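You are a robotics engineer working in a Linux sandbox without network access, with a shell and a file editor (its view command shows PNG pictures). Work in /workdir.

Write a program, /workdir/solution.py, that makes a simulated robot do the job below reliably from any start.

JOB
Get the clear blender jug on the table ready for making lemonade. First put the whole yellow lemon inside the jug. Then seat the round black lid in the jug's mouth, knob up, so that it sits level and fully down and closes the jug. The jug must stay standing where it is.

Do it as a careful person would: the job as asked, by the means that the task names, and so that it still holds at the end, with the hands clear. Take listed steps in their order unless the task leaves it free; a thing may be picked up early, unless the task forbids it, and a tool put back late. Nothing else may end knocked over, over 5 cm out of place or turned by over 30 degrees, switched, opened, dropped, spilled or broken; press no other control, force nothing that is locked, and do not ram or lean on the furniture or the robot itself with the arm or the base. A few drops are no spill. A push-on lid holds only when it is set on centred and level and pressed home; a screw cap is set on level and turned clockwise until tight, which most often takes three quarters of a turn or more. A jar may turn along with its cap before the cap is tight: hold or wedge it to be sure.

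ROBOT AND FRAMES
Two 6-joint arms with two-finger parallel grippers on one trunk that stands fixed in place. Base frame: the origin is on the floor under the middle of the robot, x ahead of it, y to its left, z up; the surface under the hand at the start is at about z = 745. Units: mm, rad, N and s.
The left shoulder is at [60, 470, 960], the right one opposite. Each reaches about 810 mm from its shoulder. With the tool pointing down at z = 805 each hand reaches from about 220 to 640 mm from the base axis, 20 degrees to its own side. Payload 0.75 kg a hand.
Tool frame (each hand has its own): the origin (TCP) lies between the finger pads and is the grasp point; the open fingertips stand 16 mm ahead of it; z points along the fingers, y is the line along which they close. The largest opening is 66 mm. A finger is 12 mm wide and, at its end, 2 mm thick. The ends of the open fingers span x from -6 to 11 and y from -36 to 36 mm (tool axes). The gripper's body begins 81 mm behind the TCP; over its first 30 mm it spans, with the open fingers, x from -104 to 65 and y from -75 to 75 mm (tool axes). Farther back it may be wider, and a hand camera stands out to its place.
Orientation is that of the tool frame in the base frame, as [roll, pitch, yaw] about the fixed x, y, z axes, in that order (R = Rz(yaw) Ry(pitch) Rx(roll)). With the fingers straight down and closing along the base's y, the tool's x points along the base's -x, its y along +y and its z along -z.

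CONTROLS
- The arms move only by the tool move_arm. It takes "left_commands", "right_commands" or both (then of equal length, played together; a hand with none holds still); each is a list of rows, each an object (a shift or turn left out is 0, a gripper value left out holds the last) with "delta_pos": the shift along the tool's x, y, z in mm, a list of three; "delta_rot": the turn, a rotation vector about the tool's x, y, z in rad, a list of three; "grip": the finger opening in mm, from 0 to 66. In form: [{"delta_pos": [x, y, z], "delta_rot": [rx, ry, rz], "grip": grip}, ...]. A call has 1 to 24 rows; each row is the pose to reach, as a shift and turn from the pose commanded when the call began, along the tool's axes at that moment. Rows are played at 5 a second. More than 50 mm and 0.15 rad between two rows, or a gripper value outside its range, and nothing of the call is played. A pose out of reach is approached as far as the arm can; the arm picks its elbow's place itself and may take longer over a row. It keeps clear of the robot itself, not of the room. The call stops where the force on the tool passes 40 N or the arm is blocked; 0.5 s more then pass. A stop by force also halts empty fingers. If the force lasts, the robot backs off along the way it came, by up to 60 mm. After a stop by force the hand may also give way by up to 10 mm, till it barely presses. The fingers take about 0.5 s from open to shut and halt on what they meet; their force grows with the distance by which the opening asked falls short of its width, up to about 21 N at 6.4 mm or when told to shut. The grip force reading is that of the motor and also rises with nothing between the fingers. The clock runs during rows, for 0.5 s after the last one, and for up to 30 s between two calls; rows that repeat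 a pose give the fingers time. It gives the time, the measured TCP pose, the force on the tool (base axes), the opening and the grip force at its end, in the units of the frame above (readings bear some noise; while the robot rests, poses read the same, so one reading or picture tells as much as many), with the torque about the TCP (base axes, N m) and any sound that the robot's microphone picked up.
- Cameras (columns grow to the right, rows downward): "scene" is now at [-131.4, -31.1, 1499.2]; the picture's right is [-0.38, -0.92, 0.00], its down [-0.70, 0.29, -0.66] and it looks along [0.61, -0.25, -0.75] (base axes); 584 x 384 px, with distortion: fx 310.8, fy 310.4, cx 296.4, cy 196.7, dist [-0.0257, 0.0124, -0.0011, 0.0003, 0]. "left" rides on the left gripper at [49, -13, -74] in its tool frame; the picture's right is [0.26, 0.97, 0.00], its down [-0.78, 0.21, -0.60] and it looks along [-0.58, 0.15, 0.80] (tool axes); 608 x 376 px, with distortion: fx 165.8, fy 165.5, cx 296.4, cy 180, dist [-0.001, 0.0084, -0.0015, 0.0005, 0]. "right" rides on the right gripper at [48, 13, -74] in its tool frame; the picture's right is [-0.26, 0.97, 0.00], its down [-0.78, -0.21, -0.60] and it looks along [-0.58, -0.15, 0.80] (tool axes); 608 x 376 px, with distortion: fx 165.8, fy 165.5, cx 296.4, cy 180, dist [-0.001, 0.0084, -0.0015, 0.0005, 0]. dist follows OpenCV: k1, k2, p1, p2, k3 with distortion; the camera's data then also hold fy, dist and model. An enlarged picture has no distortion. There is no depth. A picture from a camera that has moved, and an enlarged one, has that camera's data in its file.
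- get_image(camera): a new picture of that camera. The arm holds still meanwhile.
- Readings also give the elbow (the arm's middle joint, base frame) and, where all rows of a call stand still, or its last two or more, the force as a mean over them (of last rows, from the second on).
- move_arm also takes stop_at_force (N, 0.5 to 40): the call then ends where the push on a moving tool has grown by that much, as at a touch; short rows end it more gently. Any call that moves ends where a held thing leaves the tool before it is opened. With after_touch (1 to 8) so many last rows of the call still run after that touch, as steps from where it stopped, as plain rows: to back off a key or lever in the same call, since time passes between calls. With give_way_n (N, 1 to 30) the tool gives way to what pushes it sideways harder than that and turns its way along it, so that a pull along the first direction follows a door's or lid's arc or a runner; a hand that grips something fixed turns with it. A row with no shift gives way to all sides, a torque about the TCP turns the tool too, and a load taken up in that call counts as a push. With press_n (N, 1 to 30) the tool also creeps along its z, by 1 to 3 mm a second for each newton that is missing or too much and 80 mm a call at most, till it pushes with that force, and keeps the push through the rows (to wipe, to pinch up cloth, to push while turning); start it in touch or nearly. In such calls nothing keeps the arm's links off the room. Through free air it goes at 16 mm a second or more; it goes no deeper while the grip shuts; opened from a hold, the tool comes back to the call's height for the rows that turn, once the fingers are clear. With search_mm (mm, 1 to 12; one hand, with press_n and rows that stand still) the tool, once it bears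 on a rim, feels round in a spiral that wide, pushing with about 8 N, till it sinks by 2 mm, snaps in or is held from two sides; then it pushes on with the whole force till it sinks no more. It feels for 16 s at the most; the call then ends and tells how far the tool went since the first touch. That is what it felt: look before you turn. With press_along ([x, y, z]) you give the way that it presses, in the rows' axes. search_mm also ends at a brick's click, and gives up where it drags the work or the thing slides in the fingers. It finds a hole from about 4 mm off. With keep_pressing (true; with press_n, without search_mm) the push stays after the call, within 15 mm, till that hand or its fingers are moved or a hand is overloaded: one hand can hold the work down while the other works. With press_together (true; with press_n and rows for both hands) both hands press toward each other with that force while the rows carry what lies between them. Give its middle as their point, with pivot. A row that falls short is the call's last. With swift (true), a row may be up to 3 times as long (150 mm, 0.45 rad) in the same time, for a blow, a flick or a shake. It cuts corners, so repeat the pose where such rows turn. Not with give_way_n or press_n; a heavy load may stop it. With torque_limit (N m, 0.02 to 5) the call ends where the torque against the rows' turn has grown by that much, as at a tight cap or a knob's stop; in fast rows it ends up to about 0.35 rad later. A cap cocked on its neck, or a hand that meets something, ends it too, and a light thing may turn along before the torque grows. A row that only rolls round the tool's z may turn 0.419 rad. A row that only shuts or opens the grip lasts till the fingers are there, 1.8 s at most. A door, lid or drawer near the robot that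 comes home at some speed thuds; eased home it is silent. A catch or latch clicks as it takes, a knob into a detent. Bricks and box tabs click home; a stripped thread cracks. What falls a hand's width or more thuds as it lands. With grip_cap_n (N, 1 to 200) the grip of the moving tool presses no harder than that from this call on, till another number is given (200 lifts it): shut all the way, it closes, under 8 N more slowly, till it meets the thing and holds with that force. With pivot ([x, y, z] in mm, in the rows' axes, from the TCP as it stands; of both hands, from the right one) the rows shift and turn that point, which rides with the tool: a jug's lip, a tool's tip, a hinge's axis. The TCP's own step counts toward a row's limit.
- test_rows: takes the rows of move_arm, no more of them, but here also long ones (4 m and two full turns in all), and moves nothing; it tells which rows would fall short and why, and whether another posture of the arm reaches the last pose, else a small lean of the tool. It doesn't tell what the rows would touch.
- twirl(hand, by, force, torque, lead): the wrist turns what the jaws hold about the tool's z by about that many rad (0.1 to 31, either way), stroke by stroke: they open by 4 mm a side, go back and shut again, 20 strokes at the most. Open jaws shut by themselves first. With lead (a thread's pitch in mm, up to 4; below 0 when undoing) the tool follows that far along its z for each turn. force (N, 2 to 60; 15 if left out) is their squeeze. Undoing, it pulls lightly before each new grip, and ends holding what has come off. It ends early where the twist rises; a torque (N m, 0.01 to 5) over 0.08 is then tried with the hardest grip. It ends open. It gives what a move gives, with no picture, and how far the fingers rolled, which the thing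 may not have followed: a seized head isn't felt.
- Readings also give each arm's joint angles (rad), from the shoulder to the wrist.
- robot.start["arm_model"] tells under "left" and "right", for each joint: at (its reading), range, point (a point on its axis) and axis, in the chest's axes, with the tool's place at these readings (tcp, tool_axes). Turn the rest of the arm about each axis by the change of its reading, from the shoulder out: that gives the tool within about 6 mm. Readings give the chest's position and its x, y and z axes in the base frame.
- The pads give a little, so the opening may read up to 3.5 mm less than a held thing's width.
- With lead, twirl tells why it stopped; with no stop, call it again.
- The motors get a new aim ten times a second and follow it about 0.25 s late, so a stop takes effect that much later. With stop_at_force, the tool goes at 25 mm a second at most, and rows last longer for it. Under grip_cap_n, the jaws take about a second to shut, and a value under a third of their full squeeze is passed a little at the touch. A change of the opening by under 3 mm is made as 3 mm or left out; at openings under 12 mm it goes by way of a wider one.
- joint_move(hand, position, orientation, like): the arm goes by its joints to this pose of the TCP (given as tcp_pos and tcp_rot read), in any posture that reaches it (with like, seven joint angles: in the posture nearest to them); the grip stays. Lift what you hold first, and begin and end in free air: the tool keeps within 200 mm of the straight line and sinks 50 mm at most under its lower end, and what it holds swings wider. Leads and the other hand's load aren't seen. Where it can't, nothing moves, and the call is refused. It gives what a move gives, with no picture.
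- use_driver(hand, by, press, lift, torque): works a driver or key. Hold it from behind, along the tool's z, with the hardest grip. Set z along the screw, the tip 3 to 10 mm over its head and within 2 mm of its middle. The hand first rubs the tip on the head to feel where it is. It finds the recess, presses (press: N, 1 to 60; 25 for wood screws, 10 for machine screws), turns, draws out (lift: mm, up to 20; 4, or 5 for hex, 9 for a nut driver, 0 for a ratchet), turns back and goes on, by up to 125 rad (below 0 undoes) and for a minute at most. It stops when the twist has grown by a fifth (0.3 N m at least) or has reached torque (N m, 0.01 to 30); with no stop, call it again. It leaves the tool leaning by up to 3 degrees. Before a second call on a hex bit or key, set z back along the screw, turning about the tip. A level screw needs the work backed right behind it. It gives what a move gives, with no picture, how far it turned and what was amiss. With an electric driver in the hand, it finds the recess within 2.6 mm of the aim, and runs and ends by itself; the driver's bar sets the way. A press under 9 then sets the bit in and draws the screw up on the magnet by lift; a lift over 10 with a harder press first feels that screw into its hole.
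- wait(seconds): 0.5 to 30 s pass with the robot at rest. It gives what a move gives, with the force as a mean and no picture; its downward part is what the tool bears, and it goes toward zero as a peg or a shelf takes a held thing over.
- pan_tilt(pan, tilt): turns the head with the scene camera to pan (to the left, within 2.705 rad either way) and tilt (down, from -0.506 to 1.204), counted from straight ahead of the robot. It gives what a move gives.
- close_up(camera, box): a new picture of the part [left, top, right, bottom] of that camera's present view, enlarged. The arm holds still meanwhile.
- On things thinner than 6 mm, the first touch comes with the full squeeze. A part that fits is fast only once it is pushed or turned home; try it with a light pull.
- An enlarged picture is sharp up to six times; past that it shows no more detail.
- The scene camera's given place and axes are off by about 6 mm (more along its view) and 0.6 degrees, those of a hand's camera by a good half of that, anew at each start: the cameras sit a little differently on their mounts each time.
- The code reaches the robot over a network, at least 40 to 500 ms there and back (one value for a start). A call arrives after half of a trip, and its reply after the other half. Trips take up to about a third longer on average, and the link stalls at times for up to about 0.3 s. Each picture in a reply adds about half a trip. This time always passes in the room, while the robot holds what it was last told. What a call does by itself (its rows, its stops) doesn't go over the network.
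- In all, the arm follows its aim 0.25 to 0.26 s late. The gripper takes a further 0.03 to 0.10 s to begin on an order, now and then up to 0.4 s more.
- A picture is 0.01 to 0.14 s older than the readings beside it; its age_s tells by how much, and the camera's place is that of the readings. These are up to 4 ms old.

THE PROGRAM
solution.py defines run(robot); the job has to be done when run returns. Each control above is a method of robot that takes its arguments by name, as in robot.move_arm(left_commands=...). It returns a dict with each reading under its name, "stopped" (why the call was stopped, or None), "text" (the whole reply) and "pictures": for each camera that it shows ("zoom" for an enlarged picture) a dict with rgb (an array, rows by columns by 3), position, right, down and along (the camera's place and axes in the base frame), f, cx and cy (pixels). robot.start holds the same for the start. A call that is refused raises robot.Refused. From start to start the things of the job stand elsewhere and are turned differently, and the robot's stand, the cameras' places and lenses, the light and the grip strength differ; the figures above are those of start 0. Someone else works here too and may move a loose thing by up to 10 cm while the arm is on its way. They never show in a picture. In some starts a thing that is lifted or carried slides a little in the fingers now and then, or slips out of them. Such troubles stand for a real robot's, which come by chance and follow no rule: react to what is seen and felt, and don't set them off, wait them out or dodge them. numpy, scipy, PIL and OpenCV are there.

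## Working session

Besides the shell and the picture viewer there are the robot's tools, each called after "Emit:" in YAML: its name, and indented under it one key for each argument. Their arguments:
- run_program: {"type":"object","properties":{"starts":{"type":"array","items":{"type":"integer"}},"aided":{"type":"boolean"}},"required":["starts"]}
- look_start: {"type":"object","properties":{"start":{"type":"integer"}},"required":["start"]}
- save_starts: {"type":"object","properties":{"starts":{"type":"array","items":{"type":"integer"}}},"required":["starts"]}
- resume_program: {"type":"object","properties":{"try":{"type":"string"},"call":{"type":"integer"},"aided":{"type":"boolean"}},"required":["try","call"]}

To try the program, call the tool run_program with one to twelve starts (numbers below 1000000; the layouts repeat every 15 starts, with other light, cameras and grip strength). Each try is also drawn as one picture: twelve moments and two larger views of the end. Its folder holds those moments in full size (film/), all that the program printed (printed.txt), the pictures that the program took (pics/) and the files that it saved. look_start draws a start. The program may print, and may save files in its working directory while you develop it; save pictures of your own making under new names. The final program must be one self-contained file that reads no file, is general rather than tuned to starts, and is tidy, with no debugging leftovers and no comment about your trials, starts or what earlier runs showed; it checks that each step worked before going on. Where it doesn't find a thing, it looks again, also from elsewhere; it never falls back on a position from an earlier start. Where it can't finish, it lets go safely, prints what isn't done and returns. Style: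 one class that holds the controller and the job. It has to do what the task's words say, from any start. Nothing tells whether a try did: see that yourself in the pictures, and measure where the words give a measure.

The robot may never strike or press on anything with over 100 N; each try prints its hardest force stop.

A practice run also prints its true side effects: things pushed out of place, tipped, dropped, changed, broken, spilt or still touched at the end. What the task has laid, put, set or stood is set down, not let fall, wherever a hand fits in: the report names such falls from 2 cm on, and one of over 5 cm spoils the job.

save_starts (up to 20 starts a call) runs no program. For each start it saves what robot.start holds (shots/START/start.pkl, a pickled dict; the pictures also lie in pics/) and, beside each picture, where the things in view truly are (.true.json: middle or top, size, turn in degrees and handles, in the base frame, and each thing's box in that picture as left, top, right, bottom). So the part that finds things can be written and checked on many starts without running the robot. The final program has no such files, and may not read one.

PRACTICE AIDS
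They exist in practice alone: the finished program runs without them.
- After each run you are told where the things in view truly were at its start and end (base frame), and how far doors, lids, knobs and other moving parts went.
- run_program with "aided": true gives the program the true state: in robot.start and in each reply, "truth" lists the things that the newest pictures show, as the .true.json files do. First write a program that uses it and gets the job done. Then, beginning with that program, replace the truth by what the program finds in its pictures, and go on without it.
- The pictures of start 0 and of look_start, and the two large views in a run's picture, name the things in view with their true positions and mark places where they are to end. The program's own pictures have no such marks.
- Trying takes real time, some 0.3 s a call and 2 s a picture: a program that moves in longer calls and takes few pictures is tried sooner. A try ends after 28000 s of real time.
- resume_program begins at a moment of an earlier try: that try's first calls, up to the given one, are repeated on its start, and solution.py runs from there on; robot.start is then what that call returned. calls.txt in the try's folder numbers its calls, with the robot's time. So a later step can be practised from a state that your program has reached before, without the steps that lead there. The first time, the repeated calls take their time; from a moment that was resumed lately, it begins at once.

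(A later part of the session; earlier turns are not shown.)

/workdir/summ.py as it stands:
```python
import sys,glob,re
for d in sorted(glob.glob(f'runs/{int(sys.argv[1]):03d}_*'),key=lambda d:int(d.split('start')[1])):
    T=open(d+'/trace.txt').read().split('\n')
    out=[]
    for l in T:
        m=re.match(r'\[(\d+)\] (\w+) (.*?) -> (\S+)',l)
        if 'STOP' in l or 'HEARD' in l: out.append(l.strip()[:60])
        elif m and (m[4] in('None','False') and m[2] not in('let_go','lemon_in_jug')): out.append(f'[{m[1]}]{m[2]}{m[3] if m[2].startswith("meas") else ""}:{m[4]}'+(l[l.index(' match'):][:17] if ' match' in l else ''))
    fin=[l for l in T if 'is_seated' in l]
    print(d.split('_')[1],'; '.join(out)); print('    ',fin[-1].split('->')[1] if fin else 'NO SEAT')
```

Emit:
run_program:
  starts: [6,7,10,11,12,13,14,9]
  aided: true

```text
start 6: the program crashed; ended at 160 s after 116 calls; force stops 0; side effects: none; picture: runs/010_start6/film.png
truly, at the start (base frame, mm): lemon middle [318.0, 13.0, 773.0], turned 10.0 degrees; blender jug middle [361.0, -139.0, 848.0], turned -163.0 degrees; blender lid middle [693.0, -185.0, 764.0], turned -16.0 degrees; empty cherry can middle [430.0, 450.0, 806.0], turned -40.0 degrees; label maker clear key middle [338.0, 355.0, 774.0], slid to -0.0 (shut 0.0, open 2.0); label maker a key middle [382.0, 365.0, 774.0], slid to -0.0 (shut 0.0, open 2.0); label maker q key middle [402.0, 375.0, 774.0], slid to -0.0 (shut 0.0, open 2.0); label maker z key middle [362.0, 345.0, 774.0], slid to -0.0 (shut 0.0, open 2.0); label maker s key middle [382.0, 345.0, 774.0], slid to -0.0 (shut 0.0, open 2.0); label maker w key middle [402.0, 355.0, 774.0], slid to -0.0 (shut 0.0, open 2.0); label maker x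 key middle [362.0, 325.0, 774.0], slid to -0.0 (shut 0.0, open 2.0); label maker d key middle [382.0, 325.0, 774.0], slid to -0.0 (shut 0.0, open 2.0); label maker e key middle [402.0, 335.0, 774.0], slid to -0.0 (shut 0.0, open 2.0); label maker c key middle [362.0, 305.0, 774.0], slid to -0.0 (shut 0.0, open 2.0); label maker f key middle [382.0, 305.0, 774.0], slid to -0.0 (shut 0.0, open 2.0); label maker r key middle [402.0, 315.0, 774.0], slid to -0.0 (shut 0.0, open 2.0)
truly, at the end (base frame, mm): lemon middle [396.0, -156.0, 802.0], turned 41.0 degrees; blender jug middle [361.0, -139.0, 848.0], turned -163.0 degrees; blender lid middle [756.0, -117.0, 764.0], turned -15.0 degrees; empty cherry can middle [430.0, 450.0, 806.0], turned -40.0 degrees; label maker clear key middle [338.0, 355.0, 774.0], slid to -0.0 (shut 0.0, open 2.0); label maker a key middle [382.0, 365.0, 774.0], slid to -0.0 (shut 0.0, open 2.0); label maker q key middle [402.0, 375.0, 774.0], slid to -0.0 (shut 0.0, open 2.0); label maker z key middle [362.0, 345.0, 774.0], slid to -0.0 (shut 0.0, open 2.0); label maker s key middle [382.0, 345.0, 774.0], slid to -0.0 (shut 0.0, open 2.0); label maker w key middle [402.0, 355.0, 774.0], slid to -0.0 (shut 0.0, open 2.0); label maker x key middle [362.0, 325.0, 774.0], slid to -0.0 (shut 0.0, open 2.0); label maker d key middle [382.0, 325.0, 774.0], slid to -0.0 (shut 0.0, open 2.0); label maker e key middle [402.0, 335.0, 774.0], slid to -0.0 (shut 0.0, open 2.0); label maker c key middle [362.0, 305.0, 774.0], slid to -0.0 (shut 0.0, open 2.0); label maker r key middle [402.0, 315.0, 774.0], slid to -0.0 (shut 0.0, open 2.0); label maker f key middle [382.0, 305.0, 774.0], slid to -0.0 (shut 0.0, open 2.0)
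truly, parts that move: label maker clear key slides from 0 (shut) to 2 (open) mm: -0 at the start, -0 to -0 on the way, -0 at the end; label maker a key slides from 0 (shut) to 2 (open) mm: -0 at the start, -0 to -0 on the way, -0 at the end; label maker q key slides from 0 (shut) to 2 (open) mm: -0 at the start, -0 to -0 on the way, -0 at the end; label maker z key slides from 0 (shut) to 2 (open) mm: -0 at the start, -0 to -0 on the way, -0 at the end; label maker s key slides from 0 (shut) to 2 (open) mm: -0 at the start, -0 to -0 on the way, -0 at the end; label maker w key slides from 0 (shut) to 2 (open) mm: -0 at the start, -0 to -0 on the way, -0 at the end; label maker x key slides from 0 (shut) to 2 (open) mm: -0 at the start, -0 to -0 on the way, -0 at the end; label maker d key slides from 0 (shut) to 2 (open) mm: -0 at the start, -0 to -0 on the way, -0 at the end
Traceback (most recent call last):
  File "solution.py", line 3, in run
    def run(robot): wrap(robot,body)
                    ~~~~^^^^^^^^^^^^
  File "/workdir/devjob.py", line 62, in wrap
    try: body(LemonadeJob(r),r)
         ~~~~^^^^^^^^^^^^^^^^^^
  File "solution.py", line 7, in body
    c.close_jug()
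    ~~~~~~~~~~~^^
  File "/workdir/src/job.py", line 913, in close_jug
    hand, at_lid, over_jug = self.plan_lid(centre, axis)
                             ~~~~~~~~~~~~~^^^^^^^^^^^^^^
  File "/workdir/devjob.py", line 28, in g
    k0=len(FITS); r=f(s,*a,**k)
                    ~^^^^^^^^^^
  File "/workdir/src/job.py", line 571, in plan_lid
    raise RuntimeError("no hand can take the lid where it lies")
RuntimeError: no hand can take the lid where it lies

start 7: the program ran to its end; ended at 152 s after 143 calls; force stops 0; side effects: none; picture: runs/010_start7/film.png
truly, at the start (base frame, mm): lemon middle [420.0, 0.0, 773.0], turned 168.0 degrees; blender jug middle [284.0, -156.0, 848.0], turned 93.0 degrees; blender lid middle [671.0, -189.0, 764.0], turned 86.0 degrees; empty cherry can middle [380.0, 400.0, 806.0], turned -40.0 degrees; label maker q key middle [352.0, 325.0, 774.0], slid to -0.0 (shut 0.0, open 2.0); label maker a key middle [332.0, 315.0, 774.0], slid to -0.0 (shut 0.0, open 2.0); label maker clear key middle [288.0, 305.0, 774.0], slid to -0.0 (shut 0.0, open 2.0); label maker w key middle [352.0, 305.0, 774.0], slid to -0.0 (shut 0.0, open 2.0); label maker z key middle [312.0, 295.0, 774.0], slid to -0.0 (shut 0.0, open 2.0); label maker s key middle [332.0, 295.0, 774.0], slid to -0.0 (shut 0.0, open 2.0); label maker e key middle [352.0, 285.0, 774.0], slid to -0.0 (shut 0.0, open 2.0); label maker x key middle [312.0, 275.0, 774.0], slid to -0.0 (shut 0.0, open 2.0); label maker d key middle [332.0, 275.0, 774.0], slid to -0.0 (shut 0.0, open 2.0); label maker r key middle [352.0, 265.0, 774.0], slid to -0.0 (shut 0.0, open 2.0); label maker c key middle [312.0, 255.0, 774.0], slid to -0.0 (shut 0.0, open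 2.0); label maker f key middle [332.0, 255.0, 774.0], slid to -0.0 (shut 0.0, open 2.0)
truly, at the end (base frame, mm): lemon middle [263.0, -193.0, 802.0], turned 104.0 degrees; blender jug middle [284.0, -156.0, 848.0], turned 93.0 degrees; blender lid middle [286.0, -179.0, 957.0], turned 112.0 degrees; empty cherry can middle [380.0, 400.0, 806.0], turned -40.0 degrees; label maker q key middle [352.0, 325.0, 774.0], slid to -0.0 (shut 0.0, open 2.0); label maker a key middle [332.0, 315.0, 774.0], slid to -0.0 (shut 0.0, open 2.0); label maker w key middle [352.0, 305.0, 774.0], slid to -0.0 (shut 0.0, open 2.0); label maker clear key middle [288.0, 305.0, 774.0], slid to -0.0 (shut 0.0, open 2.0); label maker s key middle [332.0, 295.0, 774.0], slid to -0.0 (shut 0.0, open 2.0); label maker z key middle [312.0, 295.0, 774.0], slid to -0.0 (shut 0.0, open 2.0); label maker d key middle [332.0, 275.0, 774.0], slid to -0.0 (shut 0.0, open 2.0); label maker x key middle [312.0, 275.0, 774.0], slid to -0.0 (shut 0.0, open 2.0); label maker f key middle [332.0, 255.0, 774.0], slid to -0.0 (shut 0.0, open 2.0); label maker c key middle [312.0, 255.0, 774.0], slid to -0.0 (shut 0.0, open 2.0); label maker v key middle [312.0, 235.0, 774.0], slid to -0.0 (shut 0.0, open 2.0); label maker space key middle [288.0, 235.0, 774.0], slid to -0.0 (shut 0.0, open 2.0)
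truly, parts that move: label maker q key slides from 0 (shut) to 2 (open) mm: -0 at the start, -0 to -0 on the way, -0 at the end; label maker a key slides from 0 (shut) to 2 (open) mm: -0 at the start, -0 to -0 on the way, -0 at the end; label maker clear key slides from 0 (shut) to 2 (open) mm: -0 at the start, -0 to -0 on the way, -0 at the end; label maker w key slides from 0 (shut) to 2 (open) mm: -0 at the start, -0 to -0 on the way, -0 at the end; label maker z key slides from 0 (shut) to 2 (open) mm: -0 at the start, -0 to -0 on the way, -0 at the end; label maker s key slides from 0 (shut) to 2 (open) mm: -0 at the start, -0 to -0 on the way, -0 at the end; label maker e key slides from 0 (shut) to 2 (open) mm: -0 at the start, -0 to -0 on the way, -0 at the end; label maker x key slides from 0 (shut) to 2 (open) mm: -0 at the start, -0 to -0 on the way, -0 at the end

start 10: the program ran to its end; ended at 167 s after 148 calls; force stops 0; side effects: none; picture: runs/010_start10/film.png
truly, at the start (base frame, mm): lemon middle [576.0, 69.0, 773.0], turned -39.0 degrees; blender jug middle [380.0, -25.0, 848.0], turned 77.0 degrees; blender lid middle [615.0, -138.0, 764.0], turned -167.0 degrees
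truly, at the end (base frame, mm): lemon middle [400.0, -51.0, 803.0], turned -106.0 degrees; blender jug middle [380.0, -25.0, 848.0], turned 77.0 degrees; blender lid middle [376.0, -47.0, 957.0], turned -146.0 degrees
truly, parts that move: label maker p key slides from 0 (shut) to 2 (open) mm: -0 at the start, -0 to -0 on the way, -0 at the end; label maker l key slides from 0 (shut) to 2 (open) mm: -0 at the start, -0 to -0 on the way, -0 at the end; label maker o key slides from 0 (shut) to 2 (open) mm: -0 at the start, -0 to -0 on the way, -0 at the end; label maker k key slides from 0 (shut) to 2 (open) mm: -0 at the start, -0 to -0 on the way, -0 at the end; label maker print key slides from 0 (shut) to 2 (open) mm: -0 at the start, -0 to -0 on the way, -0 at the end; label maker i key slides from 0 (shut) to 2 (open) mm: -0 at the start, -0 to -0 on the way, -0 at the end; label maker u key slides from 0 (shut) to 2 (open) mm: -0 at the start, -0 to -0 on the way, -0 at the end; label maker space key slides from 0 (shut) to 2 (open) mm: -0 at the start, -0 to -0 on the way, -0 at the end

start 11: the program ran to its end; ended at 191 s after 144 calls; force stops 0; side effects: none; picture: runs/010_start11/film.png
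truly, at the start (base frame, mm): lemon middle [366.0, 43.0, 773.0], turned 119.0 degrees; blender jug middle [370.0, -115.0, 848.0], turned -169.0 degrees; blender lid middle [602.0, -99.0, 764.0], turned -43.0 degrees; empty cherry can middle [430.0, 450.0, 806.0], turned -40.0 degrees; label maker clear key middle [338.0, 355.0, 774.0], slid to -0.0 (shut 0.0, open 2.0); label maker a key middle [382.0, 365.0, 774.0], slid to -0.0 (shut 0.0, open 2.0); label maker q key middle [402.0, 375.0, 774.0], slid to -0.0 (shut 0.0, open 2.0); label maker z key middle [362.0, 345.0, 774.0], slid to -0.0 (shut 0.0, open 2.0); label maker s key middle [382.0, 345.0, 774.0], slid to -0.0 (shut 0.0, open 2.0); label maker w key middle [402.0, 355.0, 774.0], slid to -0.0 (shut 0.0, open 2.0); label maker x key middle [362.0, 325.0, 774.0], slid to -0.0 (shut 0.0, open 2.0); label maker d key middle [382.0, 325.0, 774.0], slid to -0.0 (shut 0.0, open 2.0); label maker e key middle [402.0, 335.0, 774.0], slid to -0.0 (shut 0.0, open 2.0); label maker c key middle [362.0, 305.0, 774.0], slid to -0.0 (shut 0.0, open 2.0); label maker f key middle [382.0, 305.0, 774.0], slid to -0.0 (shut 0.0, open 2.0); label maker r key middle [402.0, 315.0, 774.0], slid to -0.0 (shut 0.0, open 2.0)
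truly, at the end (base frame, mm): lemon middle [407.0, -108.0, 804.0], turned 22.0 degrees; blender jug middle [371.0, -115.0, 848.0], turned -169.0 degrees; blender lid middle [396.0, -108.0, 957.0], turned -61.0 degrees; empty cherry can middle [430.0, 450.0, 806.0], turned -40.0 degrees; label maker clear key middle [338.0, 355.0, 774.0], slid to -0.0 (shut 0.0, open 2.0); label maker a key middle [382.0, 365.0, 774.0], slid to -0.0 (shut 0.0, open 2.0); label maker q key middle [402.0, 375.0, 774.0], slid to -0.0 (shut 0.0, open 2.0); label maker z key middle [362.0, 345.0, 774.0], slid to -0.0 (shut 0.0, open 2.0); label maker s key middle [382.0, 345.0, 774.0], slid to -0.0 (shut 0.0, open 2.0); label maker w key middle [402.0, 355.0, 774.0], slid to -0.0 (shut 0.0, open 2.0); label maker x key middle [362.0, 325.0, 774.0], slid to -0.0 (shut 0.0, open 2.0); label maker e key middle [402.0, 335.0, 774.0], slid to -0.0 (shut 0.0, open 2.0); label maker d key middle [382.0, 325.0, 774.0], slid to -0.0 (shut 0.0, open 2.0); label maker c key middle [362.0, 305.0, 774.0], slid to -0.0 (shut 0.0, open 2.0); label maker r key middle [402.0, 315.0, 774.0], slid to -0.0 (shut 0.0, open 2.0); label maker f key middle [382.0, 305.0, 774.0], slid to -0.0 (shut 0.0, open 2.0)
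truly, parts that move: label maker clear key slides from 0 (shut) to 2 (open) mm: -0 at the start, -0 to -0 on the way, -0 at the end; label maker a key slides from 0 (shut) to 2 (open) mm: -0 at the start, -0 to -0 on the way, -0 at the end; label maker q key slides from 0 (shut) to 2 (open) mm: -0 at the start, -0 to -0 on the way, -0 at the end; label maker z key slides from 0 (shut) to 2 (open) mm: -0 at the start, -0 to -0 on the way, -0 at the end; label maker s key slides from 0 (shut) to 2 (open) mm: -0 at the start, -0 to -0 on the way, -0 at the end; label maker w key slides from 0 (shut) to 2 (open) mm: -0 at the start, -0 to -0 on the way, -0 at the end; label maker x key slides from 0 (shut) to 2 (open) mm: -0 at the start, -0 to -0 on the way, -0 at the end; label maker d key slides from 0 (shut) to 2 (open) mm: -0 at the start, -0 to -0 on the way, -0 at the end

start 12: the program ran to its end; ended at 163 s after 159 calls; force stops 0; side effects: none; picture: runs/010_start12/film.png
truly, at the start (base frame, mm): lemon middle [532.0, 117.0, 773.0], turned 65.0 degrees; blender jug middle [341.0, -24.0, 848.0], turned 44.0 degrees; blender lid middle [648.0, -183.0, 764.0], turned 20.0 degrees
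truly, at the end (base frame, mm): lemon middle [349.0, -46.0, 803.0], turned 101.0 degrees; blender jug middle [341.0, -24.0, 848.0], turned 44.0 degrees; blender lid middle [323.0, -39.0, 957.0], turned 51.0 degrees
truly, parts that move: label maker print key slides from 0 (shut) to 2 (open) mm: -0 at the start, -0 to -0 on the way, -0 at the end; label maker l key slides from 0 (shut) to 2 (open) mm: -0 at the start, -0 to -0 on the way, -0 at the end; label maker p key slides from 0 (shut) to 2 (open) mm: -0 at the start, -0 to -0 on the way, -0 at the end; label maker m key slides from 0 (shut) to 2 (open) mm: -0 at the start, -0 to -0 on the way, -0 at the end; label maker o key slides from 0 (shut) to 2 (open) mm: -0 at the start, -0 to -0 on the way, -0 at the end; label maker k key slides from 0 (shut) to 2 (open) mm: -0 at the start, -0 to -0 on the way, -0 at the end; label maker n key slides from 0 (shut) to 2 (open) mm: -0 at the start, -0 to -0 on the way, -0 at the end; label maker i key slides from 0 (shut) to 2 (open) mm: -0 at the start, -0 to -0 on the way, -0 at the end

start 13: the program ran to its end; ended at 176 s after 154 calls; force stops 0; side effects: none; picture: runs/010_start13/film.png
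truly, at the start (base frame, mm): lemon middle [368.0, -12.0, 773.0], turned 46.0 degrees; blender jug middle [373.0, -171.0, 848.0], turned -15.0 degrees; blender lid middle [658.0, -159.0, 764.0], turned 82.0 degrees; empty cherry can middle [430.0, 450.0, 806.0], turned -40.0 degrees; label maker clear key middle [338.0, 355.0, 774.0], slid to -0.0 (shut 0.0, open 2.0); label maker a key middle [382.0, 365.0, 774.0], slid to -0.0 (shut 0.0, open 2.0); label maker q key middle [402.0, 375.0, 774.0], slid to -0.0 (shut 0.0, open 2.0); label maker z key middle [362.0, 345.0, 774.0], slid to -0.0 (shut 0.0, open 2.0); label maker s key middle [382.0, 345.0, 774.0], slid to -0.0 (shut 0.0, open 2.0); label maker w key middle [402.0, 355.0, 774.0], slid to -0.0 (shut 0.0, open 2.0); label maker x key middle [362.0, 325.0, 774.0], slid to -0.0 (shut 0.0, open 2.0); label maker d key middle [382.0, 325.0, 774.0], slid to -0.0 (shut 0.0, open 2.0); label maker e key middle [402.0, 335.0, 774.0], slid to -0.0 (shut 0.0, open 2.0); label maker c key middle [362.0, 305.0, 774.0], slid to -0.0 (shut 0.0, open 2.0); label maker f key middle [382.0, 305.0, 774.0], slid to -0.0 (shut 0.0, open 2.0); label maker r key middle [402.0, 315.0, 774.0], slid to -0.0 (shut 0.0, open 2.0)
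truly, at the end (base frame, mm): lemon middle [345.0, -138.0, 802.0], turned -4.0 degrees; blender jug middle [373.0, -171.0, 848.0], turned -15.0 degrees; blender lid middle [349.0, -161.0, 957.0], turned 93.0 degrees; empty cherry can middle [430.0, 450.0, 806.0], turned -40.0 degrees; label maker clear key middle [338.0, 355.0, 774.0], slid to -0.0 (shut 0.0, open 2.0); label maker a key middle [382.0, 365.0, 774.0], slid to -0.0 (shut 0.0, open 2.0); label maker q key middle [402.0, 375.0, 774.0], slid to -0.0 (shut 0.0, open 2.0); label maker z key middle [362.0, 345.0, 774.0], slid to -0.0 (shut 0.0, open 2.0); label maker s key middle [382.0, 345.0, 774.0], slid to -0.0 (shut 0.0, open 2.0); label maker w key middle [402.0, 355.0, 774.0], slid to -0.0 (shut 0.0, open 2.0); label maker x key middle [362.0, 325.0, 774.0], slid to -0.0 (shut 0.0, open 2.0); label maker d key middle [382.0, 325.0, 774.0], slid to -0.0 (shut 0.0, open 2.0); label maker e key middle [402.0, 335.0, 774.0], slid to -0.0 (shut 0.0, open 2.0); label maker c key middle [362.0, 305.0, 774.0], slid to -0.0 (shut 0.0, open 2.0); label maker r key middle [402.0, 315.0, 774.0], slid to -0.0 (shut 0.0, open 2.0); label maker f key middle [382.0, 305.0, 774.0], slid to -0.0 (shut 0.0, open 2.0)
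truly, parts that move: label maker clear key slides from 0 (shut) to 2 (open) mm: -0 at the start, -0 to -0 on the way, -0 at the end; label maker a key slides from 0 (shut) to 2 (open) mm: -0 at the start, -0 to -0 on the way, -0 at the end; label maker q key slides from 0 (shut) to 2 (open) mm: -0 at the start, -0 to -0 on the way, -0 at the end; label maker z key slides from 0 (shut) to 2 (open) mm: -0 at the start, -0 to -0 on the way, -0 at the end; label maker s key slides from 0 (shut) to 2 (open) mm: -0 at the start, -0 to -0 on the way, -0 at the end; label maker w key slides from 0 (shut) to 2 (open) mm: -0 at the start, -0 to -0 on the way, -0 at the end; label maker x key slides from 0 (shut) to 2 (open) mm: -0 at the start, -0 to -0 on the way, -0 at the end; label maker d key slides from 0 (shut) to 2 (open) mm: -0 at the start, -0 to -0 on the way, -0 at the end

start 14: the program ran to its end; ended at 448 s after 302 calls; force stops 0; side effects: none; picture: runs/010_start14/film.png
truly, at the start (base frame, mm): lemon middle [577.0, 55.0, 773.0], turned 66.0 degrees; blender jug middle [368.0, -55.0, 848.0], turned 121.0 degrees; blender lid middle [613.0, -235.0, 764.0], turned -81.0 degrees
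truly, at the end (base frame, mm): lemon middle [403.0, -81.0, 802.0], turned -97.0 degrees; blender jug middle [368.0, -55.0, 848.0], turned 121.0 degrees; blender lid middle [380.0, -74.0, 957.0], turned -84.0 degrees
truly, parts that move: label maker p key slides from 0 (shut) to 2 (open) mm: -0 at the start, -0 to -0 on the way, -0 at the end; label maker l key slides from 0 (shut) to 2 (open) mm: -0 at the start, -0 to -0 on the way, -0 at the end; label maker o key slides from 0 (shut) to 2 (open) mm: -0 at the start, -0 to -0 on the way, -0 at the end; label maker print key slides from 0 (shut) to 2 (open) mm: -0 at the start, -0 to -0 on the way, -0 at the end; label maker k key slides from 0 (shut) to 2 (open) mm: -0 at the start, -0 to -0 on the way, -0 at the end; label maker i key slides from 0 (shut) to 2 (open) mm: -0 at the start, -0 to -0 on the way, -0 at the end; label maker u key slides from 0 (shut) to 2 (open) mm: -0 at the start, -0 to -0 on the way, -0 at the end; label maker space key slides from 0 (shut) to 2 (open) mm: -0 at the start, -0 to -0 on the way, -0 at the end

start 9: the program ran to its end; ended at 226 s after 154 calls; force stops 0; side effects: none; picture: runs/010_start9/film.png
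truly, at the start (base frame, mm): lemon middle [524.0, 163.0, 773.0], turned -90.0 degrees; blender jug middle [359.0, -20.0, 848.0], turned 169.0 degrees; blender lid middle [552.0, -197.0, 764.0], turned -63.0 degrees
truly, at the end (base frame, mm): lemon middle [400.0, -38.0, 804.0], turned -105.0 degrees; blender jug middle [360.0, -20.0, 848.0], turned 169.0 degrees; blender lid middle [383.0, -25.0, 957.0], turned -44.0 degrees
truly, parts that move: label maker print key slides from 0 (shut) to 2 (open) mm: -0 at the start, -0 to -0 on the way, -0 at the end; label maker l key slides from 0 (shut) to 2 (open) mm: -0 at the start, -0 to -0 on the way, -0 at the end; label maker p key slides from 0 (shut) to 2 (open) mm: -0 at the start, -0 to -0 on the way, -0 at the end; label maker m key slides from 0 (shut) to 2 (open) mm: -0 at the start, -0 to -0 on the way, -0 at the end; label maker k key slides from 0 (shut) to 2 (open) mm: -0 at the start, -0 to -0 on the way, -0 at the end; label maker o key slides from 0 (shut) to 2 (open) mm: -0 at the start, -0 to -0 on the way, -0 at the end; label maker n key slides from 0 (shut) to 2 (open) mm: -0 at the start, -0 to -0 on the way, -0 at the end; label maker i key slides from 0 (shut) to 2 (open) mm: -0 at the start, -0 to -0 on the way, -0 at the end
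```

```bash
cd /workdir; python summ.py 10; for s in 6 7 10 11 12 13 14 9; do echo $s; grep -B1 "see_held" runs/010_start$s/trace.txt | grep -A1 lemon | grep -v '^--' | sed 's/.*match/ match/; s/TRUE.*//; s/.*SEEN/ SEEN/' | tr '\n' ' '; grep close_on runs/010_start$s/trace.txt | head -1; done
```

```text
start6 HEARD : thud; [74]measure_lid(scene):None match 0.39 TRUE ; [98]measure_lid(right):None match 0.20 TRUE ; [98]home_in:False; [98]pick_lid:False; [106]measure_lid(scene):None match 0.40 TRUE 
     NO SEAT
start7 HEARD : thud; [69]measure_lid(scene):None match 0.52 TRUE 
      True REL [0.7 2.  7. ] tilt 0 jug [ 285.3 -181. ] t0 seen [ 2.1  1.6 -1.1] [-0.009  0.004  0.   ]
start9 HEARD : thud; [74]measure_lid(scene):None match 0.44 TRUE 
      True REL [-1.5 -0.2  7. ] tilt 0 jug [384.5 -24.8] t0 seen [ 1.5  0.  -1.3] [-0.01   0.001 -0.   ]
start10 [49]measure_lemon(scene):None match 0.98 TRUE ; [49]see_held:None; [53]measure_lemon(scene):None match 0.93 TRUE ; [53]see_held:None; HEARD : thud; [72]measure_lid(scene):None match 0.28 TRUE 
      True REL [1.6 2.4 7. ] tilt 0 jug [374.4 -49.4] t0 seen [ 3.4  1.7 -1.3] [-0.01  -0.001 -0.   ]
start11 HEARD : thud; [68]measure_lid(scene):None match 0.39 TRUE 
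      True REL [0.5 2.2 7. ] tilt 0 jug [ 395.5 -110.2] t0 seen [ 3.2  1.5 -1.1] [-0.007  0.001 -0.   ]
start12 [48]measure_lemon(scene):None match 0.88 TRUE ; [48]see_held:None; [52]measure_lemon(scene):None match 0.88 TRUE ; [52]see_held:None; [55]measure_lemon(scene):None match 0.88 TRUE ; [55]see_held:None; HEARD : thud; [74]measure_lid(scene):None match 0.53 TRUE 
      True REL [-0.   2.4  7. ] tilt 0 jug [323.  -41.4] t0 seen [ 1.   2.3 -1.1] [-0.011 -0.002  0.   ]
start13 HEARD : thud; [73]measure_lid(scene):None match 0.49 TRUE 
      True REL [0.1 3.5 7. ] tilt 0 jug [ 348.9 -164.5] t0 seen [ 2.1  2.3 -0.7] [-0.01   0.006 -0.   ]
start14 [48]measure_lemon(scene):None match 0.86 TRUE ; [48]see_held:None; HEARD : thud; [72]measure_lid(scene):None match 0.42 TRUE ; STOP stopped in row 5 (right hand): the held thing left the ; HEARD : thud; [108]withdraw:False; [108]pick_lid:False; [116]measure_lid(scene):None match 0.44 TRUE ; [145]measure_lid(right):None match 0.13 TRUE ; [145]home_in:False; [145]pick_lid:False; [153]measure_lid(scene):None match 0.44 TRUE ; STOP stopped in row 7 (right hand): the held thing left the ; HEARD : thud; [190]seat_lid:False; [198]measure_lid(scene):None match 0.42 TRUE ; STOP stopped in row 5 (right hand): the held thing left the ; [232]withdraw:False; [232]pick_lid:False; [240]measure_lid(scene):None match 0.46 TRUE ; STOP stopped in row 4 (right hand): the held thing left the ; [294]sink:False; [294]see_held:None; [294]seat_lid:False
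      True REL [-0.9  2.4  7. ] tilt 0 jug [380.9 -76.4] t0 seen [ 1.5  2.  -1.5] [-0.009 -0.002  0.   ]
6
 match 0.84   SEEN [-7.   2.3 62.3] REL [-4.9  1.7 63. ]  match 0.84   SEEN [ 2.1 -0.9 50.2] REL [ 3.1 -0.3 51. ] [43] close_on (right) -> True op 51.3 at [330.3  13.5 766.5]
7
 match 0.93   SEEN [ 6.4  1.9 58.7] REL [ 4.7  1.  67. ]  match 0.95   SEEN [ 1.4 -0.4 52.7] REL [-1.3 -1.  61. ] [38] close_on (left) -> True op 54.4 at [421.1   4.6 773.4]
10
 match 0.71   SEEN [-3.8  4.6 60. ] REL [ 2.6  6.4 58. ]  match 0.98  [49] see_held (left) -> None REL [ 240.6  -88.6 -186. ] tilt 0 jug [374.4 -49.4] t0 tcp [ 383.4  -41.4 1003.4] F [-18.8, 22.4, -8.7]  match 0.93  [53] see_held (left) -> None REL [ 240.6  -88.6 -186. ] tilt 0 jug [374.4 -49.4] t0 tcp [385.5 -40.7 998. ] F [-12.7, 15.7, -4.9] [38] close_on (left) -> True op 55.5 at [584.8  80.2 777.8]
11
 match 0.71   SEEN [-10.5  -2.5  61.6] REL [-10.5  -3.8  60. ]  match 0.72   SEEN [ 2.4  1.3 50.1] REL [ 1.5  0.2 48. ] [37] close_on (right) -> True op 53.3 at [355.8  51.8 782.8]
12
 match 0.88  [48] see_held (left) -> None REL [ 325.  -141.6 -186. ] tilt 0 jug [323.  -41.4] t0 tcp [ 327.1  -47.2 1015.2] F [-12.6, 21.1, -7.8]  match 0.88  [52] see_held (left) -> None REL [ 325.  -141.6 -186. ] tilt 0 jug [323.  -41.4] t0 tcp [ 330.1  -49.7 1002.8] F [4.4, -7.0, 6.2]  match 0.88  [55] see_held (left) -> None REL [ 325.  -141.6 -186. ] tilt 0 jug [323.  -41.4] t0 tcp [328.2 -49.  998.8] F [13.3, -19.0, 3.8] [41] close_on (left) -> True op 54.2 at [534.4 111.3 775. ]
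13
 match 0.75   SEEN [-9.3  0.8 60.6] REL [-8.9  0.5 61. ]  match 0.75   SEEN [-1.7 -0.3 51.2] REL [-0.9 -0.5 52. ] [43] close_on (right) -> True op 54.4 at [364.3  -0.1 778.5]
14
 match 0.77   SEEN [-8.6  6.9 60.5] REL [ 0.1  6.4 50. ]  match 0.86  [48] see_held (left) -> None REL [ 232.1 -158.6 -186. ] tilt 0 jug [380.9 -76.4] t0 tcp [ 392.2  -68.2 1013.8] F [-18.6, 21.3, -8.8]  match 0.87   SEEN [-7.1 -0.7 46.3] REL [ 9.1 -1.6 28. ] [37] close_on (left) -> True op 54.2 at [581.2  71.  784.9]
9
 match 0.86   SEEN [-9.5  4.5 59.6] REL [-5.5  6.8 57. ]  match 0.93   SEEN [ 1.2 -0.6 50.2] REL [ 3.5  1.8 49. ] [41] close_on (left) -> True op 55.2 at [526.  159.  777.6]
```

```bash
cd /workdir && wc -l src/job.py && sed -n 1,330p src/job.py
```

```text
933 src/job.py
"""Put the lemon into the blender jug, then seat the lid in the jug's mouth.

The head camera finds the things. The hand cameras guide each grasp, since the arms' readings are
some degrees off. Everything is measured by fitting outlines of the things to edges in the pictures.
Lengths are in mm, angles in rad; a pose is a pair (position, rotation matrix).
"""
import cv2
import numpy as np
from scipy.spatial.transform import Rotation

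HANDS = ("left", "right")
UP = np.array([0.0, 0.0, 1.0])
TABLE = 745.0
TRAVEL_HEIGHT = TABLE + 285.0
EASY_SPAN, REACH = 562.0, 590.0
OPEN = 66.0
LEMON_SQUEEZE, FULL_SQUEEZE = 9.0, 200.0
HOVER = 21.0
STAND_EDGE, STAND_TOP = 195.0, 835.0
HEAD_VIEWS = ((-0.05, 0.9), (0.45, 0.95), (-0.55, 0.95))
TOOL_ON_FOREARM = np.array([[0.0, 0.0, 1.0], [0.0, 1.0, 0.0], [-1.0, 0.0, 0.0]])
PLACES = np.stack(np.meshgrid(np.arange(72, 960, 4.0), np.arange(-748, 750, 4.0), indexing="ij"), axis=-1)

# Bodies of revolution, as rows of (radius, height over the thing's origin).
# The origins: the lemon's middle, the level of the lid's upper edge, the middle of the jug's mouth.
LEMON_RADIUS = 28.6
LEMON_SHAPE = np.array([(2.0, -38.3), (9.1, -35.5), (13.9, -32.5), (17.9, -29.5), (21.7, -25.5), (24.6, -20.5),
                        (26.8, -14.5), (28.0, -8.5), (28.6, -1.5), (28.4, 4.5), (27.9, 9.5), (26.4, 15.5),
                        (24.4, 21.5), (21.9, 26.5), (18.8, 30.5), (14.5, 34.5), (1.0, 45.0)])
LID_LEVEL, LID_SEAT, KNOB_FOOT = 21.6, 8.4, 6.0
LID_DISC = np.array([(72.5, -LID_SEAT), (72.5, -1.5), (72.0, -0.5), (71.0, 0.0)])
LID_PLUG = np.array([(61.5, -LID_LEVEL), (61.5, -LID_SEAT)])
JUG_HEIGHT, JUG_RADIUS, JUG_BORE = 205.0, 68.6, 65.7
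JUG_COLLAR = np.array([(48.5, -JUG_HEIGHT), (50.0, -169.0)])
JUG_STEEL = np.array([(29.6, -173.0)])
JUG_HANDLE = np.array([(78, -25), (95, -27), (110, -40), (110, -65), (110, -90), (106, -113), (90, -123), (74, -123)], float)

# The right hand's open fingertips as its camera sees them (the left are mirrored), in the tool frame.
FINGERTIPS = np.array([[(13.0, -46.0, -7.7), (7.9, -34.4, 16.3), (-1.7, -34.0, 16.3), (-7.3, -34.8, -7.7)],
                       [(8.2, 55.0, -1.7), (8.6, 34.1, 16.3), (-2.2, 34.0, 16.3), (-18.6, 38.6, -13.7)]])
PAD = np.array([3.0, 0.0, 0.0])
# Spheres (x, y, z, radius) that enclose the open hand, in the tool frame.
HAND_SPHERES = np.array(
    [(3, side * y, z, radius) for side in (-1, 1) for y, z, radius in
     ((34, 12, 6), (37, -2, 8), (39, -18, 12), (43, -42, 16), (46, -66, 22), (50, -102, 31), (25, -102, 31))]
    + [(53, 13, -82, 16), (53, -13, -82, 16), (-78, 0, -112, 34), (-45, 0, -130, 26),
       (0, 0, -105, 33), (0, 0, -145, 40), (0, 0, -200, 42)], float)


def unit(vector):
    return vector / np.linalg.norm(vector, axis=-1, keepdims=True)


def turn(vector):
    return Rotation.from_rotvec(vector).as_matrix()


def rotvec(matrix):
    return Rotation.from_matrix(matrix).as_rotvec()


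def level(angle):
    return np.array([np.cos(angle), np.sin(angle), 0.0])


def leaning(heading, tilt, spin=0.0):
    """The tool pointing down, with its tip swung out by tilt toward heading."""
    return Rotation.from_euler("ZYZ", [heading, -tilt, spin]).as_matrix() @ np.diag([-1.0, 1.0, -1.0])


def angle_between(first, second):
    return np.arccos(np.clip(first @ second, -1.0, 1.0))


def in_reach(point):
    return 170 < point[0] < 860 and abs(point[1]) < 650


def project(pic, points):
    local = (np.asarray(points) - pic["position"]) @ np.array([pic["right"], pic["down"], pic["along"]]).T
    depth = np.maximum(local[..., 2], 1.0)
    x, y = local[..., 0] / depth, local[..., 1] / depth
    if "dist" in pic:
        k1, k2, p1, p2, k3 = pic["dist"]
        r2 = np.minimum(x * x + y * y, 5.0)
        gain = 1 + r2 * (k1 + r2 * (k2 + r2 * k3))
        x, y = (x * gain + 2 * p1 * x * y + p2 * (r2 + 2 * x * x),
                y * gain + p1 * (r2 + 2 * y * y) + 2 * p2 * x * y)
    return np.stack([pic["cx"] + pic["f"] * x, pic["cy"] + pic.get("fy", pic["f"]) * y], axis=-1)


def at_height(pic, pixel, height):
    point = np.array([[(pixel[0] - pic["cx"]) / pic["f"], (pixel[1] - pic["cy"]) / pic.get("fy", pic["f"])]])
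    if "dist" in pic:
        point = cv2.undistortPoints(point[None], np.eye(3), np.asarray(pic["dist"], float))[0]
    ray = pic["along"] + point[0, 0] * pic["right"] + point[0, 1] * pic["down"]
    return pic["position"] + ray * (height - pic["position"][2]) / min(ray[2], -1e-3)


def sample(image, pixels):
    return cv2.remap(image, pixels.astype(np.float32), None, cv2.INTER_LINEAR, borderValue=(np.nan,) * 4)


def brightness(pic):
    return np.log(pic["rgb"].astype(np.float32).mean(axis=2) + 25)


def blueness(pic):
    """Brightness in which a lemon counts as dark."""
    rgb = pic["rgb"].astype(np.float32)
    return np.log(np.minimum(rgb.mean(axis=2), 1.6 * rgb[..., 2]) + 25)


def yellowness(pic):
    red, green, blue = pic["rgb"].astype(np.float32).transpose(2, 0, 1)
    return (np.minimum(red, 1.25 * green) - blue) / (red + 40)


def yellow_mask(pic, least=0.42):
    red, green, blue = cv2.GaussianBlur(pic["rgb"], (0, 0), 0.8).astype(np.float32).transpose(2, 0, 1)
    return (green - blue > least * (red + 20)) & (green > 0.6 * red) & (green < 1.08 * red)


def outline(pic, shape, centre, axis, count):
    """Points on the silhouette of a convex body of revolution, and their outward normals in the picture."""
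    first = unit(np.cross(axis, np.eye(3)[np.argmin(np.abs(axis))]))
    angles = np.linspace(0, 2 * np.pi, 120, endpoint=False)
    spokes = np.outer(np.cos(angles), first) + np.outer(np.sin(angles), np.cross(axis, first))
    points = np.concatenate([centre + height * axis + radius * spokes for radius, height in shape])
    pixels = project(pic, points)
    hull = cv2.convexHull(pixels.astype(np.float32), returnPoints=False)[:, 0]
    hull = np.r_[hull, hull[0]]
    run = np.r_[0, np.cumsum(np.linalg.norm(np.diff(pixels[hull], axis=0), axis=1))]
    marks = (np.arange(count) + 0.5) * run[-1] / count
    points = np.stack([np.interp(marks, run, points[hull, i]) for i in range(3)], axis=1)
    pixels = project(pic, points)
    tangents = unit(np.roll(pixels, -1, axis=0) - np.roll(pixels, 1, axis=0) + 1e-9)
    return points, tangents[:, ::-1] * [1, -1]


def within(pic, border, points):
    polygon = project(pic, border).astype(np.float32)
    return np.array([cv2.pointPolygonTest(polygon, (float(u), float(v)), False) > 0 for u, v in project(pic, points)])


def edge_set(points, normals, sign, floor):
    """Rows of point, normal, the sign of the picture's step along the normal (0: either) and its least size."""
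    return np.c_[points, normals, np.full(len(points), sign), np.full(len(points), floor)]


def lemon_edges(pic, centre, axis):
    return edge_set(*outline(pic, LEMON_SHAPE, centre, axis, 90), -1, 0.05)


def lid_edges(pic, centre, axis):
    disc = edge_set(*outline(pic, LID_DISC, centre, axis, 160), 1, 0.07)
    plug = edge_set(*outline(pic, LID_PLUG, centre, axis, 120), 1, 0.07)
    return np.r_[disc[~within(pic, plug[:, :3], disc[:, :3])], plug[~within(pic, disc[:, :3], plug[:, :3])]]


def foot_edges(pic, centre, axis):
    return np.r_[edge_set(*outline(pic, JUG_COLLAR, centre, axis, 80), 1, 0.06),
                 edge_set(*outline(pic, JUG_STEEL, centre, axis, 30), -1, 0.1)]


def rim_edges(pic, centre, axis):
    """Where the glass wall faces the camera the rim's inner edge shows, elsewhere its outer one."""
    sets = []
    for radius, least, most in ((JUG_RADIUS, -1.0, 0.03), (JUG_BORE, 0.15, 1.0)):
        points, normals = outline(pic, [(radius, 0.0)], centre, axis, 140)
        facing = (unit(points - centre) * unit(pic["position"] - points)).sum(axis=1)
        sets.append(edge_set(points, normals, 0, 0.015)[(least < facing) & (facing < most)])
    return np.concatenate(sets)


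def jug_edges(pic, centre, axis):
    return np.r_[foot_edges(pic, centre, axis), rim_edges(pic, centre, axis)]


def in_sight(eye, blockers, points):
    """Which of the points lie behind none of the blocking spheres."""
    rays, offsets = unit(points - eye), blockers[:, :3] - eye
    ahead = np.clip(rays @ offsets.T, 0, np.linalg.norm(points - eye, axis=1)[:, None])
    return ((offsets**2).sum(axis=1) - 2 * ahead * (rays @ offsets.T) + ahead**2 > blockers[:, 3] ** 2).all(axis=1)


def visible(pic, edges):
    pixels = project(pic, edges[:, :3])
    inside = ((pixels > 2) & (pixels < np.array(pic["rgb"].shape[1::-1]) - 3)).all(axis=1)
    return edges[inside & in_sight(pic["position"], pic["blockers"], edges[:, :3])]


def edge_slopes(image, pixels, edges, span):
    """The picture's steps along each edge's normal, at offsets of up to span pixels."""
    offsets = np.arange(-span - 1.5, span + 1.6, 0.5)
    normals, signs = edges[:, None, 3:5], edges[:, 5:6]
    line = pixels[:, None] + offsets[:, None] * normals
    profile = np.mean([sample(image, line + aside * normals[..., ::-1] * [1, -1]) for aside in range(-2, 3)], axis=0)
    slope = np.nan_to_num(profile[:, 4:] - profile[:, :-4])
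    return offsets[2:-2], np.where(signs == 0, np.abs(slope), slope * signs)


def nearest_edges(image, pixels, edges, span):
    offsets, slope = edge_slopes(image, pixels, edges, span)
    best = 1 + np.argmax((slope * (1 - 0.5 * (offsets / (span + 1)) ** 2))[:, 1:-1], axis=1)
    before, peak, after = (slope[np.arange(len(best)), best + i] for i in (-1, 0, 1))
    fraction = np.clip(0.25 * (after - before) / np.maximum(2 * peak - before - after, 1e-6), -0.25, 0.25)
    return offsets[best] + fraction, (peak > edges[:, 6]) & (peak >= before) & (peak >= after)


def pixel_shifts(pic, edges):
    """How far each edge moves along its normal for a millimetre's shift along x, y and z."""
    pixels = project(pic, edges[:, :3])
    moved = np.array([project(pic, edges[:, :3] + 0.1 * way) for way in np.eye(3)])
    return pixels, 10 * ((moved - pixels) * edges[:, 3:5]).sum(axis=2).T


def seek(pic, image, model, centre, axis, reach, step):
    """The place within reach, across the line of sight, where most of the model's edges show."""
    ways = np.array([pic["right"], pic["down"]])
    sight = unit(centre - pic["position"])
    ways = unit(ways - np.outer(ways @ sight, sight))
    edges = visible(pic, model(pic, centre, axis))
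    if len(edges) < 12:
        return centre
    marks = np.arange(-reach, reach + 0.1, step)
    shifts = np.stack(np.meshgrid(marks, marks), axis=-1).reshape(-1, 2) @ ways
    smooth = cv2.GaussianBlur(image, (0, 0), 1.0)
    half = max(1.0, 0.6 * step * pic["f"] / ((centre - pic["position"]) @ pic["along"])) * edges[:, 3:5]
    pixels = project(pic, edges[:, :3] + shifts[:, None])
    slope = np.nan_to_num(sample(smooth, pixels + half) - sample(smooth, pixels - half))
    slope = np.where(edges[:, 5] == 0, np.abs(slope), slope * edges[:, 5])
    return centre + shifts[np.clip(slope / edges[:, 6], -1, 3).sum(axis=1).argmax()]


def fit(pic, image, model, centre, axis, spread, spans):
    """Shift and turn a model until its edges lie on the picture's.

    spread tells how far it is likely to be off (three shifts, three turns); spans are the ever smaller
    distances over which edges are sought. Gives the centre, the axis and the share of edges that match.
    """
    total, stiffness = np.zeros(6), np.diag(np.asarray(spread, float) ** -2)
    scale = pic["f"] / max((centre - pic["position"]) @ pic["along"], 30.0)
    for span in spans:
        span = max(2.0, round(span * scale))
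        edges = visible(pic, model(pic, centre, axis))
        if len(edges) < 24:
            return centre, axis, 0.0
        pixels, shifts = pixel_shifts(pic, edges)
        offsets, found = nearest_edges(image, pixels, edges, span)
        jacobian, step = np.c_[shifts, np.cross(edges[:, :3] - centre, shifts)], np.zeros(6)
        for width in np.geomspace(span, max(0.7, span / 5), 6):
            weighted = jacobian.T * found / (2 * width + 2 * (offsets - jacobian @ step) ** 2 / width) ** 2
            step = np.linalg.solve(weighted @ jacobian + stiffness, weighted @ offsets - stiffness @ total)
        total += step
        centre, axis = centre + step[:3], turn(step[3:]) @ axis
    return centre, axis, np.mean(found & (np.abs(offsets - jacobian @ step) < max(1.0, 0.6 * spans[-1] * scale)))


def lemon_guesses(pic):
    """Places on the table that show a yellow blob of a lemon's size, the likeliest first."""
    guesses = []
    for contour in cv2.findContours(yellow_mask(pic).astype(np.uint8), cv2.RETR_EXTERNAL, cv2.CHAIN_APPROX_NONE)[0]:
        hull = cv2.convexHull(contour)
        moments = cv2.moments(hull)
        area = moments["m00"]
        if area < 20:
            continue
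        centre = at_height(pic, (moments["m10"] / area, moments["m01"] / area), TABLE + LEMON_RADIUS)
        if in_reach(centre):
            ball = project(pic, outline(pic, LEMON_SHAPE * [1.08, 0.8], centre, UP, 24)[0])
            size = (area + 0.5 * cv2.arcLength(hull, True)) / max(cv2.contourArea(ball.astype(np.float32)), 1.0)
            if 0.3 < size < 1.8:
                guesses.append((abs(np.log(size)) + 2 * (1 - cv2.contourArea(contour) / area), centre))
    return [centre for _, centre in sorted(guesses, key=lambda guess: guess[0])]


def rings(pic, image, radius, height):
    """For each place on the table, the picture's values on a level ring round that place."""
    plan = sample(image, project(pic, np.dstack([PLACES, np.full(PLACES.shape[:2], height)])))
    return np.array([np.roll(plan, tuple(np.round(radius / 4 * level(angle)[:2]).astype(int)), axis=(0, 1))
                     for angle in np.linspace(0, 2 * np.pi, 20, endpoint=False)])


def best_places(score, height):
    places = []
    while len(places) < 4 and score.max() > 0.18:
        place = PLACES[np.unravel_index(score.argmax(), score.shape)]
        score[np.linalg.norm(PLACES - place, axis=-1) < 60] = 0
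        if in_reach(place):
            places.append(np.r_[place, height])
    return places


def lid_guesses(pic):
    """Places that show a dark disc of the lid's size, the likeliest first."""
    image, height = brightness(pic), TABLE + LID_LEVEL
    around = np.fmax(rings(pic, image, 84, height), rings(pic, image, 90, TABLE))
    disc = np.fmax(rings(pic, image, 63, height), rings(pic, image, 36, height))
    return best_places(np.clip(np.nan_to_num(around - disc), -0.1, 0.45).mean(axis=0), height)


def jug_guesses(pic):
    """Places that show the jug's dark collar round its bright floor, the likeliest first."""
    image, height = brightness(pic), TABLE + 34
    around = np.fmax(rings(pic, image, 59, height), rings(pic, image, 61, TABLE))
    collar, floor = rings(pic, blueness(pic), 41, height), rings(pic, image, 19, height)
    dark = np.clip(np.nan_to_num(around - collar), -0.1, 0.4).mean(axis=0)
    shine = np.clip(np.nan_to_num(floor - collar), -0.1, 0.4).mean(axis=0)
    return best_places(dark + 0.6 * np.minimum(shine, dark), TABLE + JUG_HEIGHT)


class LemonadeJob:
    def __init__(self, robot):
        self.robot = robot
        self.state = robot.start
        self.shoulder, self.links = {}, {}
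        for hand in HANDS:
            model = robot.start["arm_model"][hand]
            chain = np.array([model["point"][i] for i in (1, 3, 5)] + [model["tcp"]])
            self.shoulder[hand] = chain[0] + robot.start["chest position"]
            self.links[hand] = np.linalg.norm(np.diff(chain, axis=0), axis=1)
        self.command = {hand: self.pose(hand) for hand in HANDS}
        self.joint_bias = {hand: np.zeros(6) for hand in HANDS}
        self.shoulder_way = {hand: 0.0 for hand in HANDS}
        self.mount_error = {hand: (np.zeros(3), 0.0) for hand in HANDS}
        self.head_view = self.jug_view = None
        self.mouth, self.jug_axis, self.handle = None, UP, 0.0
        self.eye = np.array(robot.start["pictures"]["scene"]["position"])
        self.eye_error = np.zeros(3)  # how far the head camera's given place is off
```

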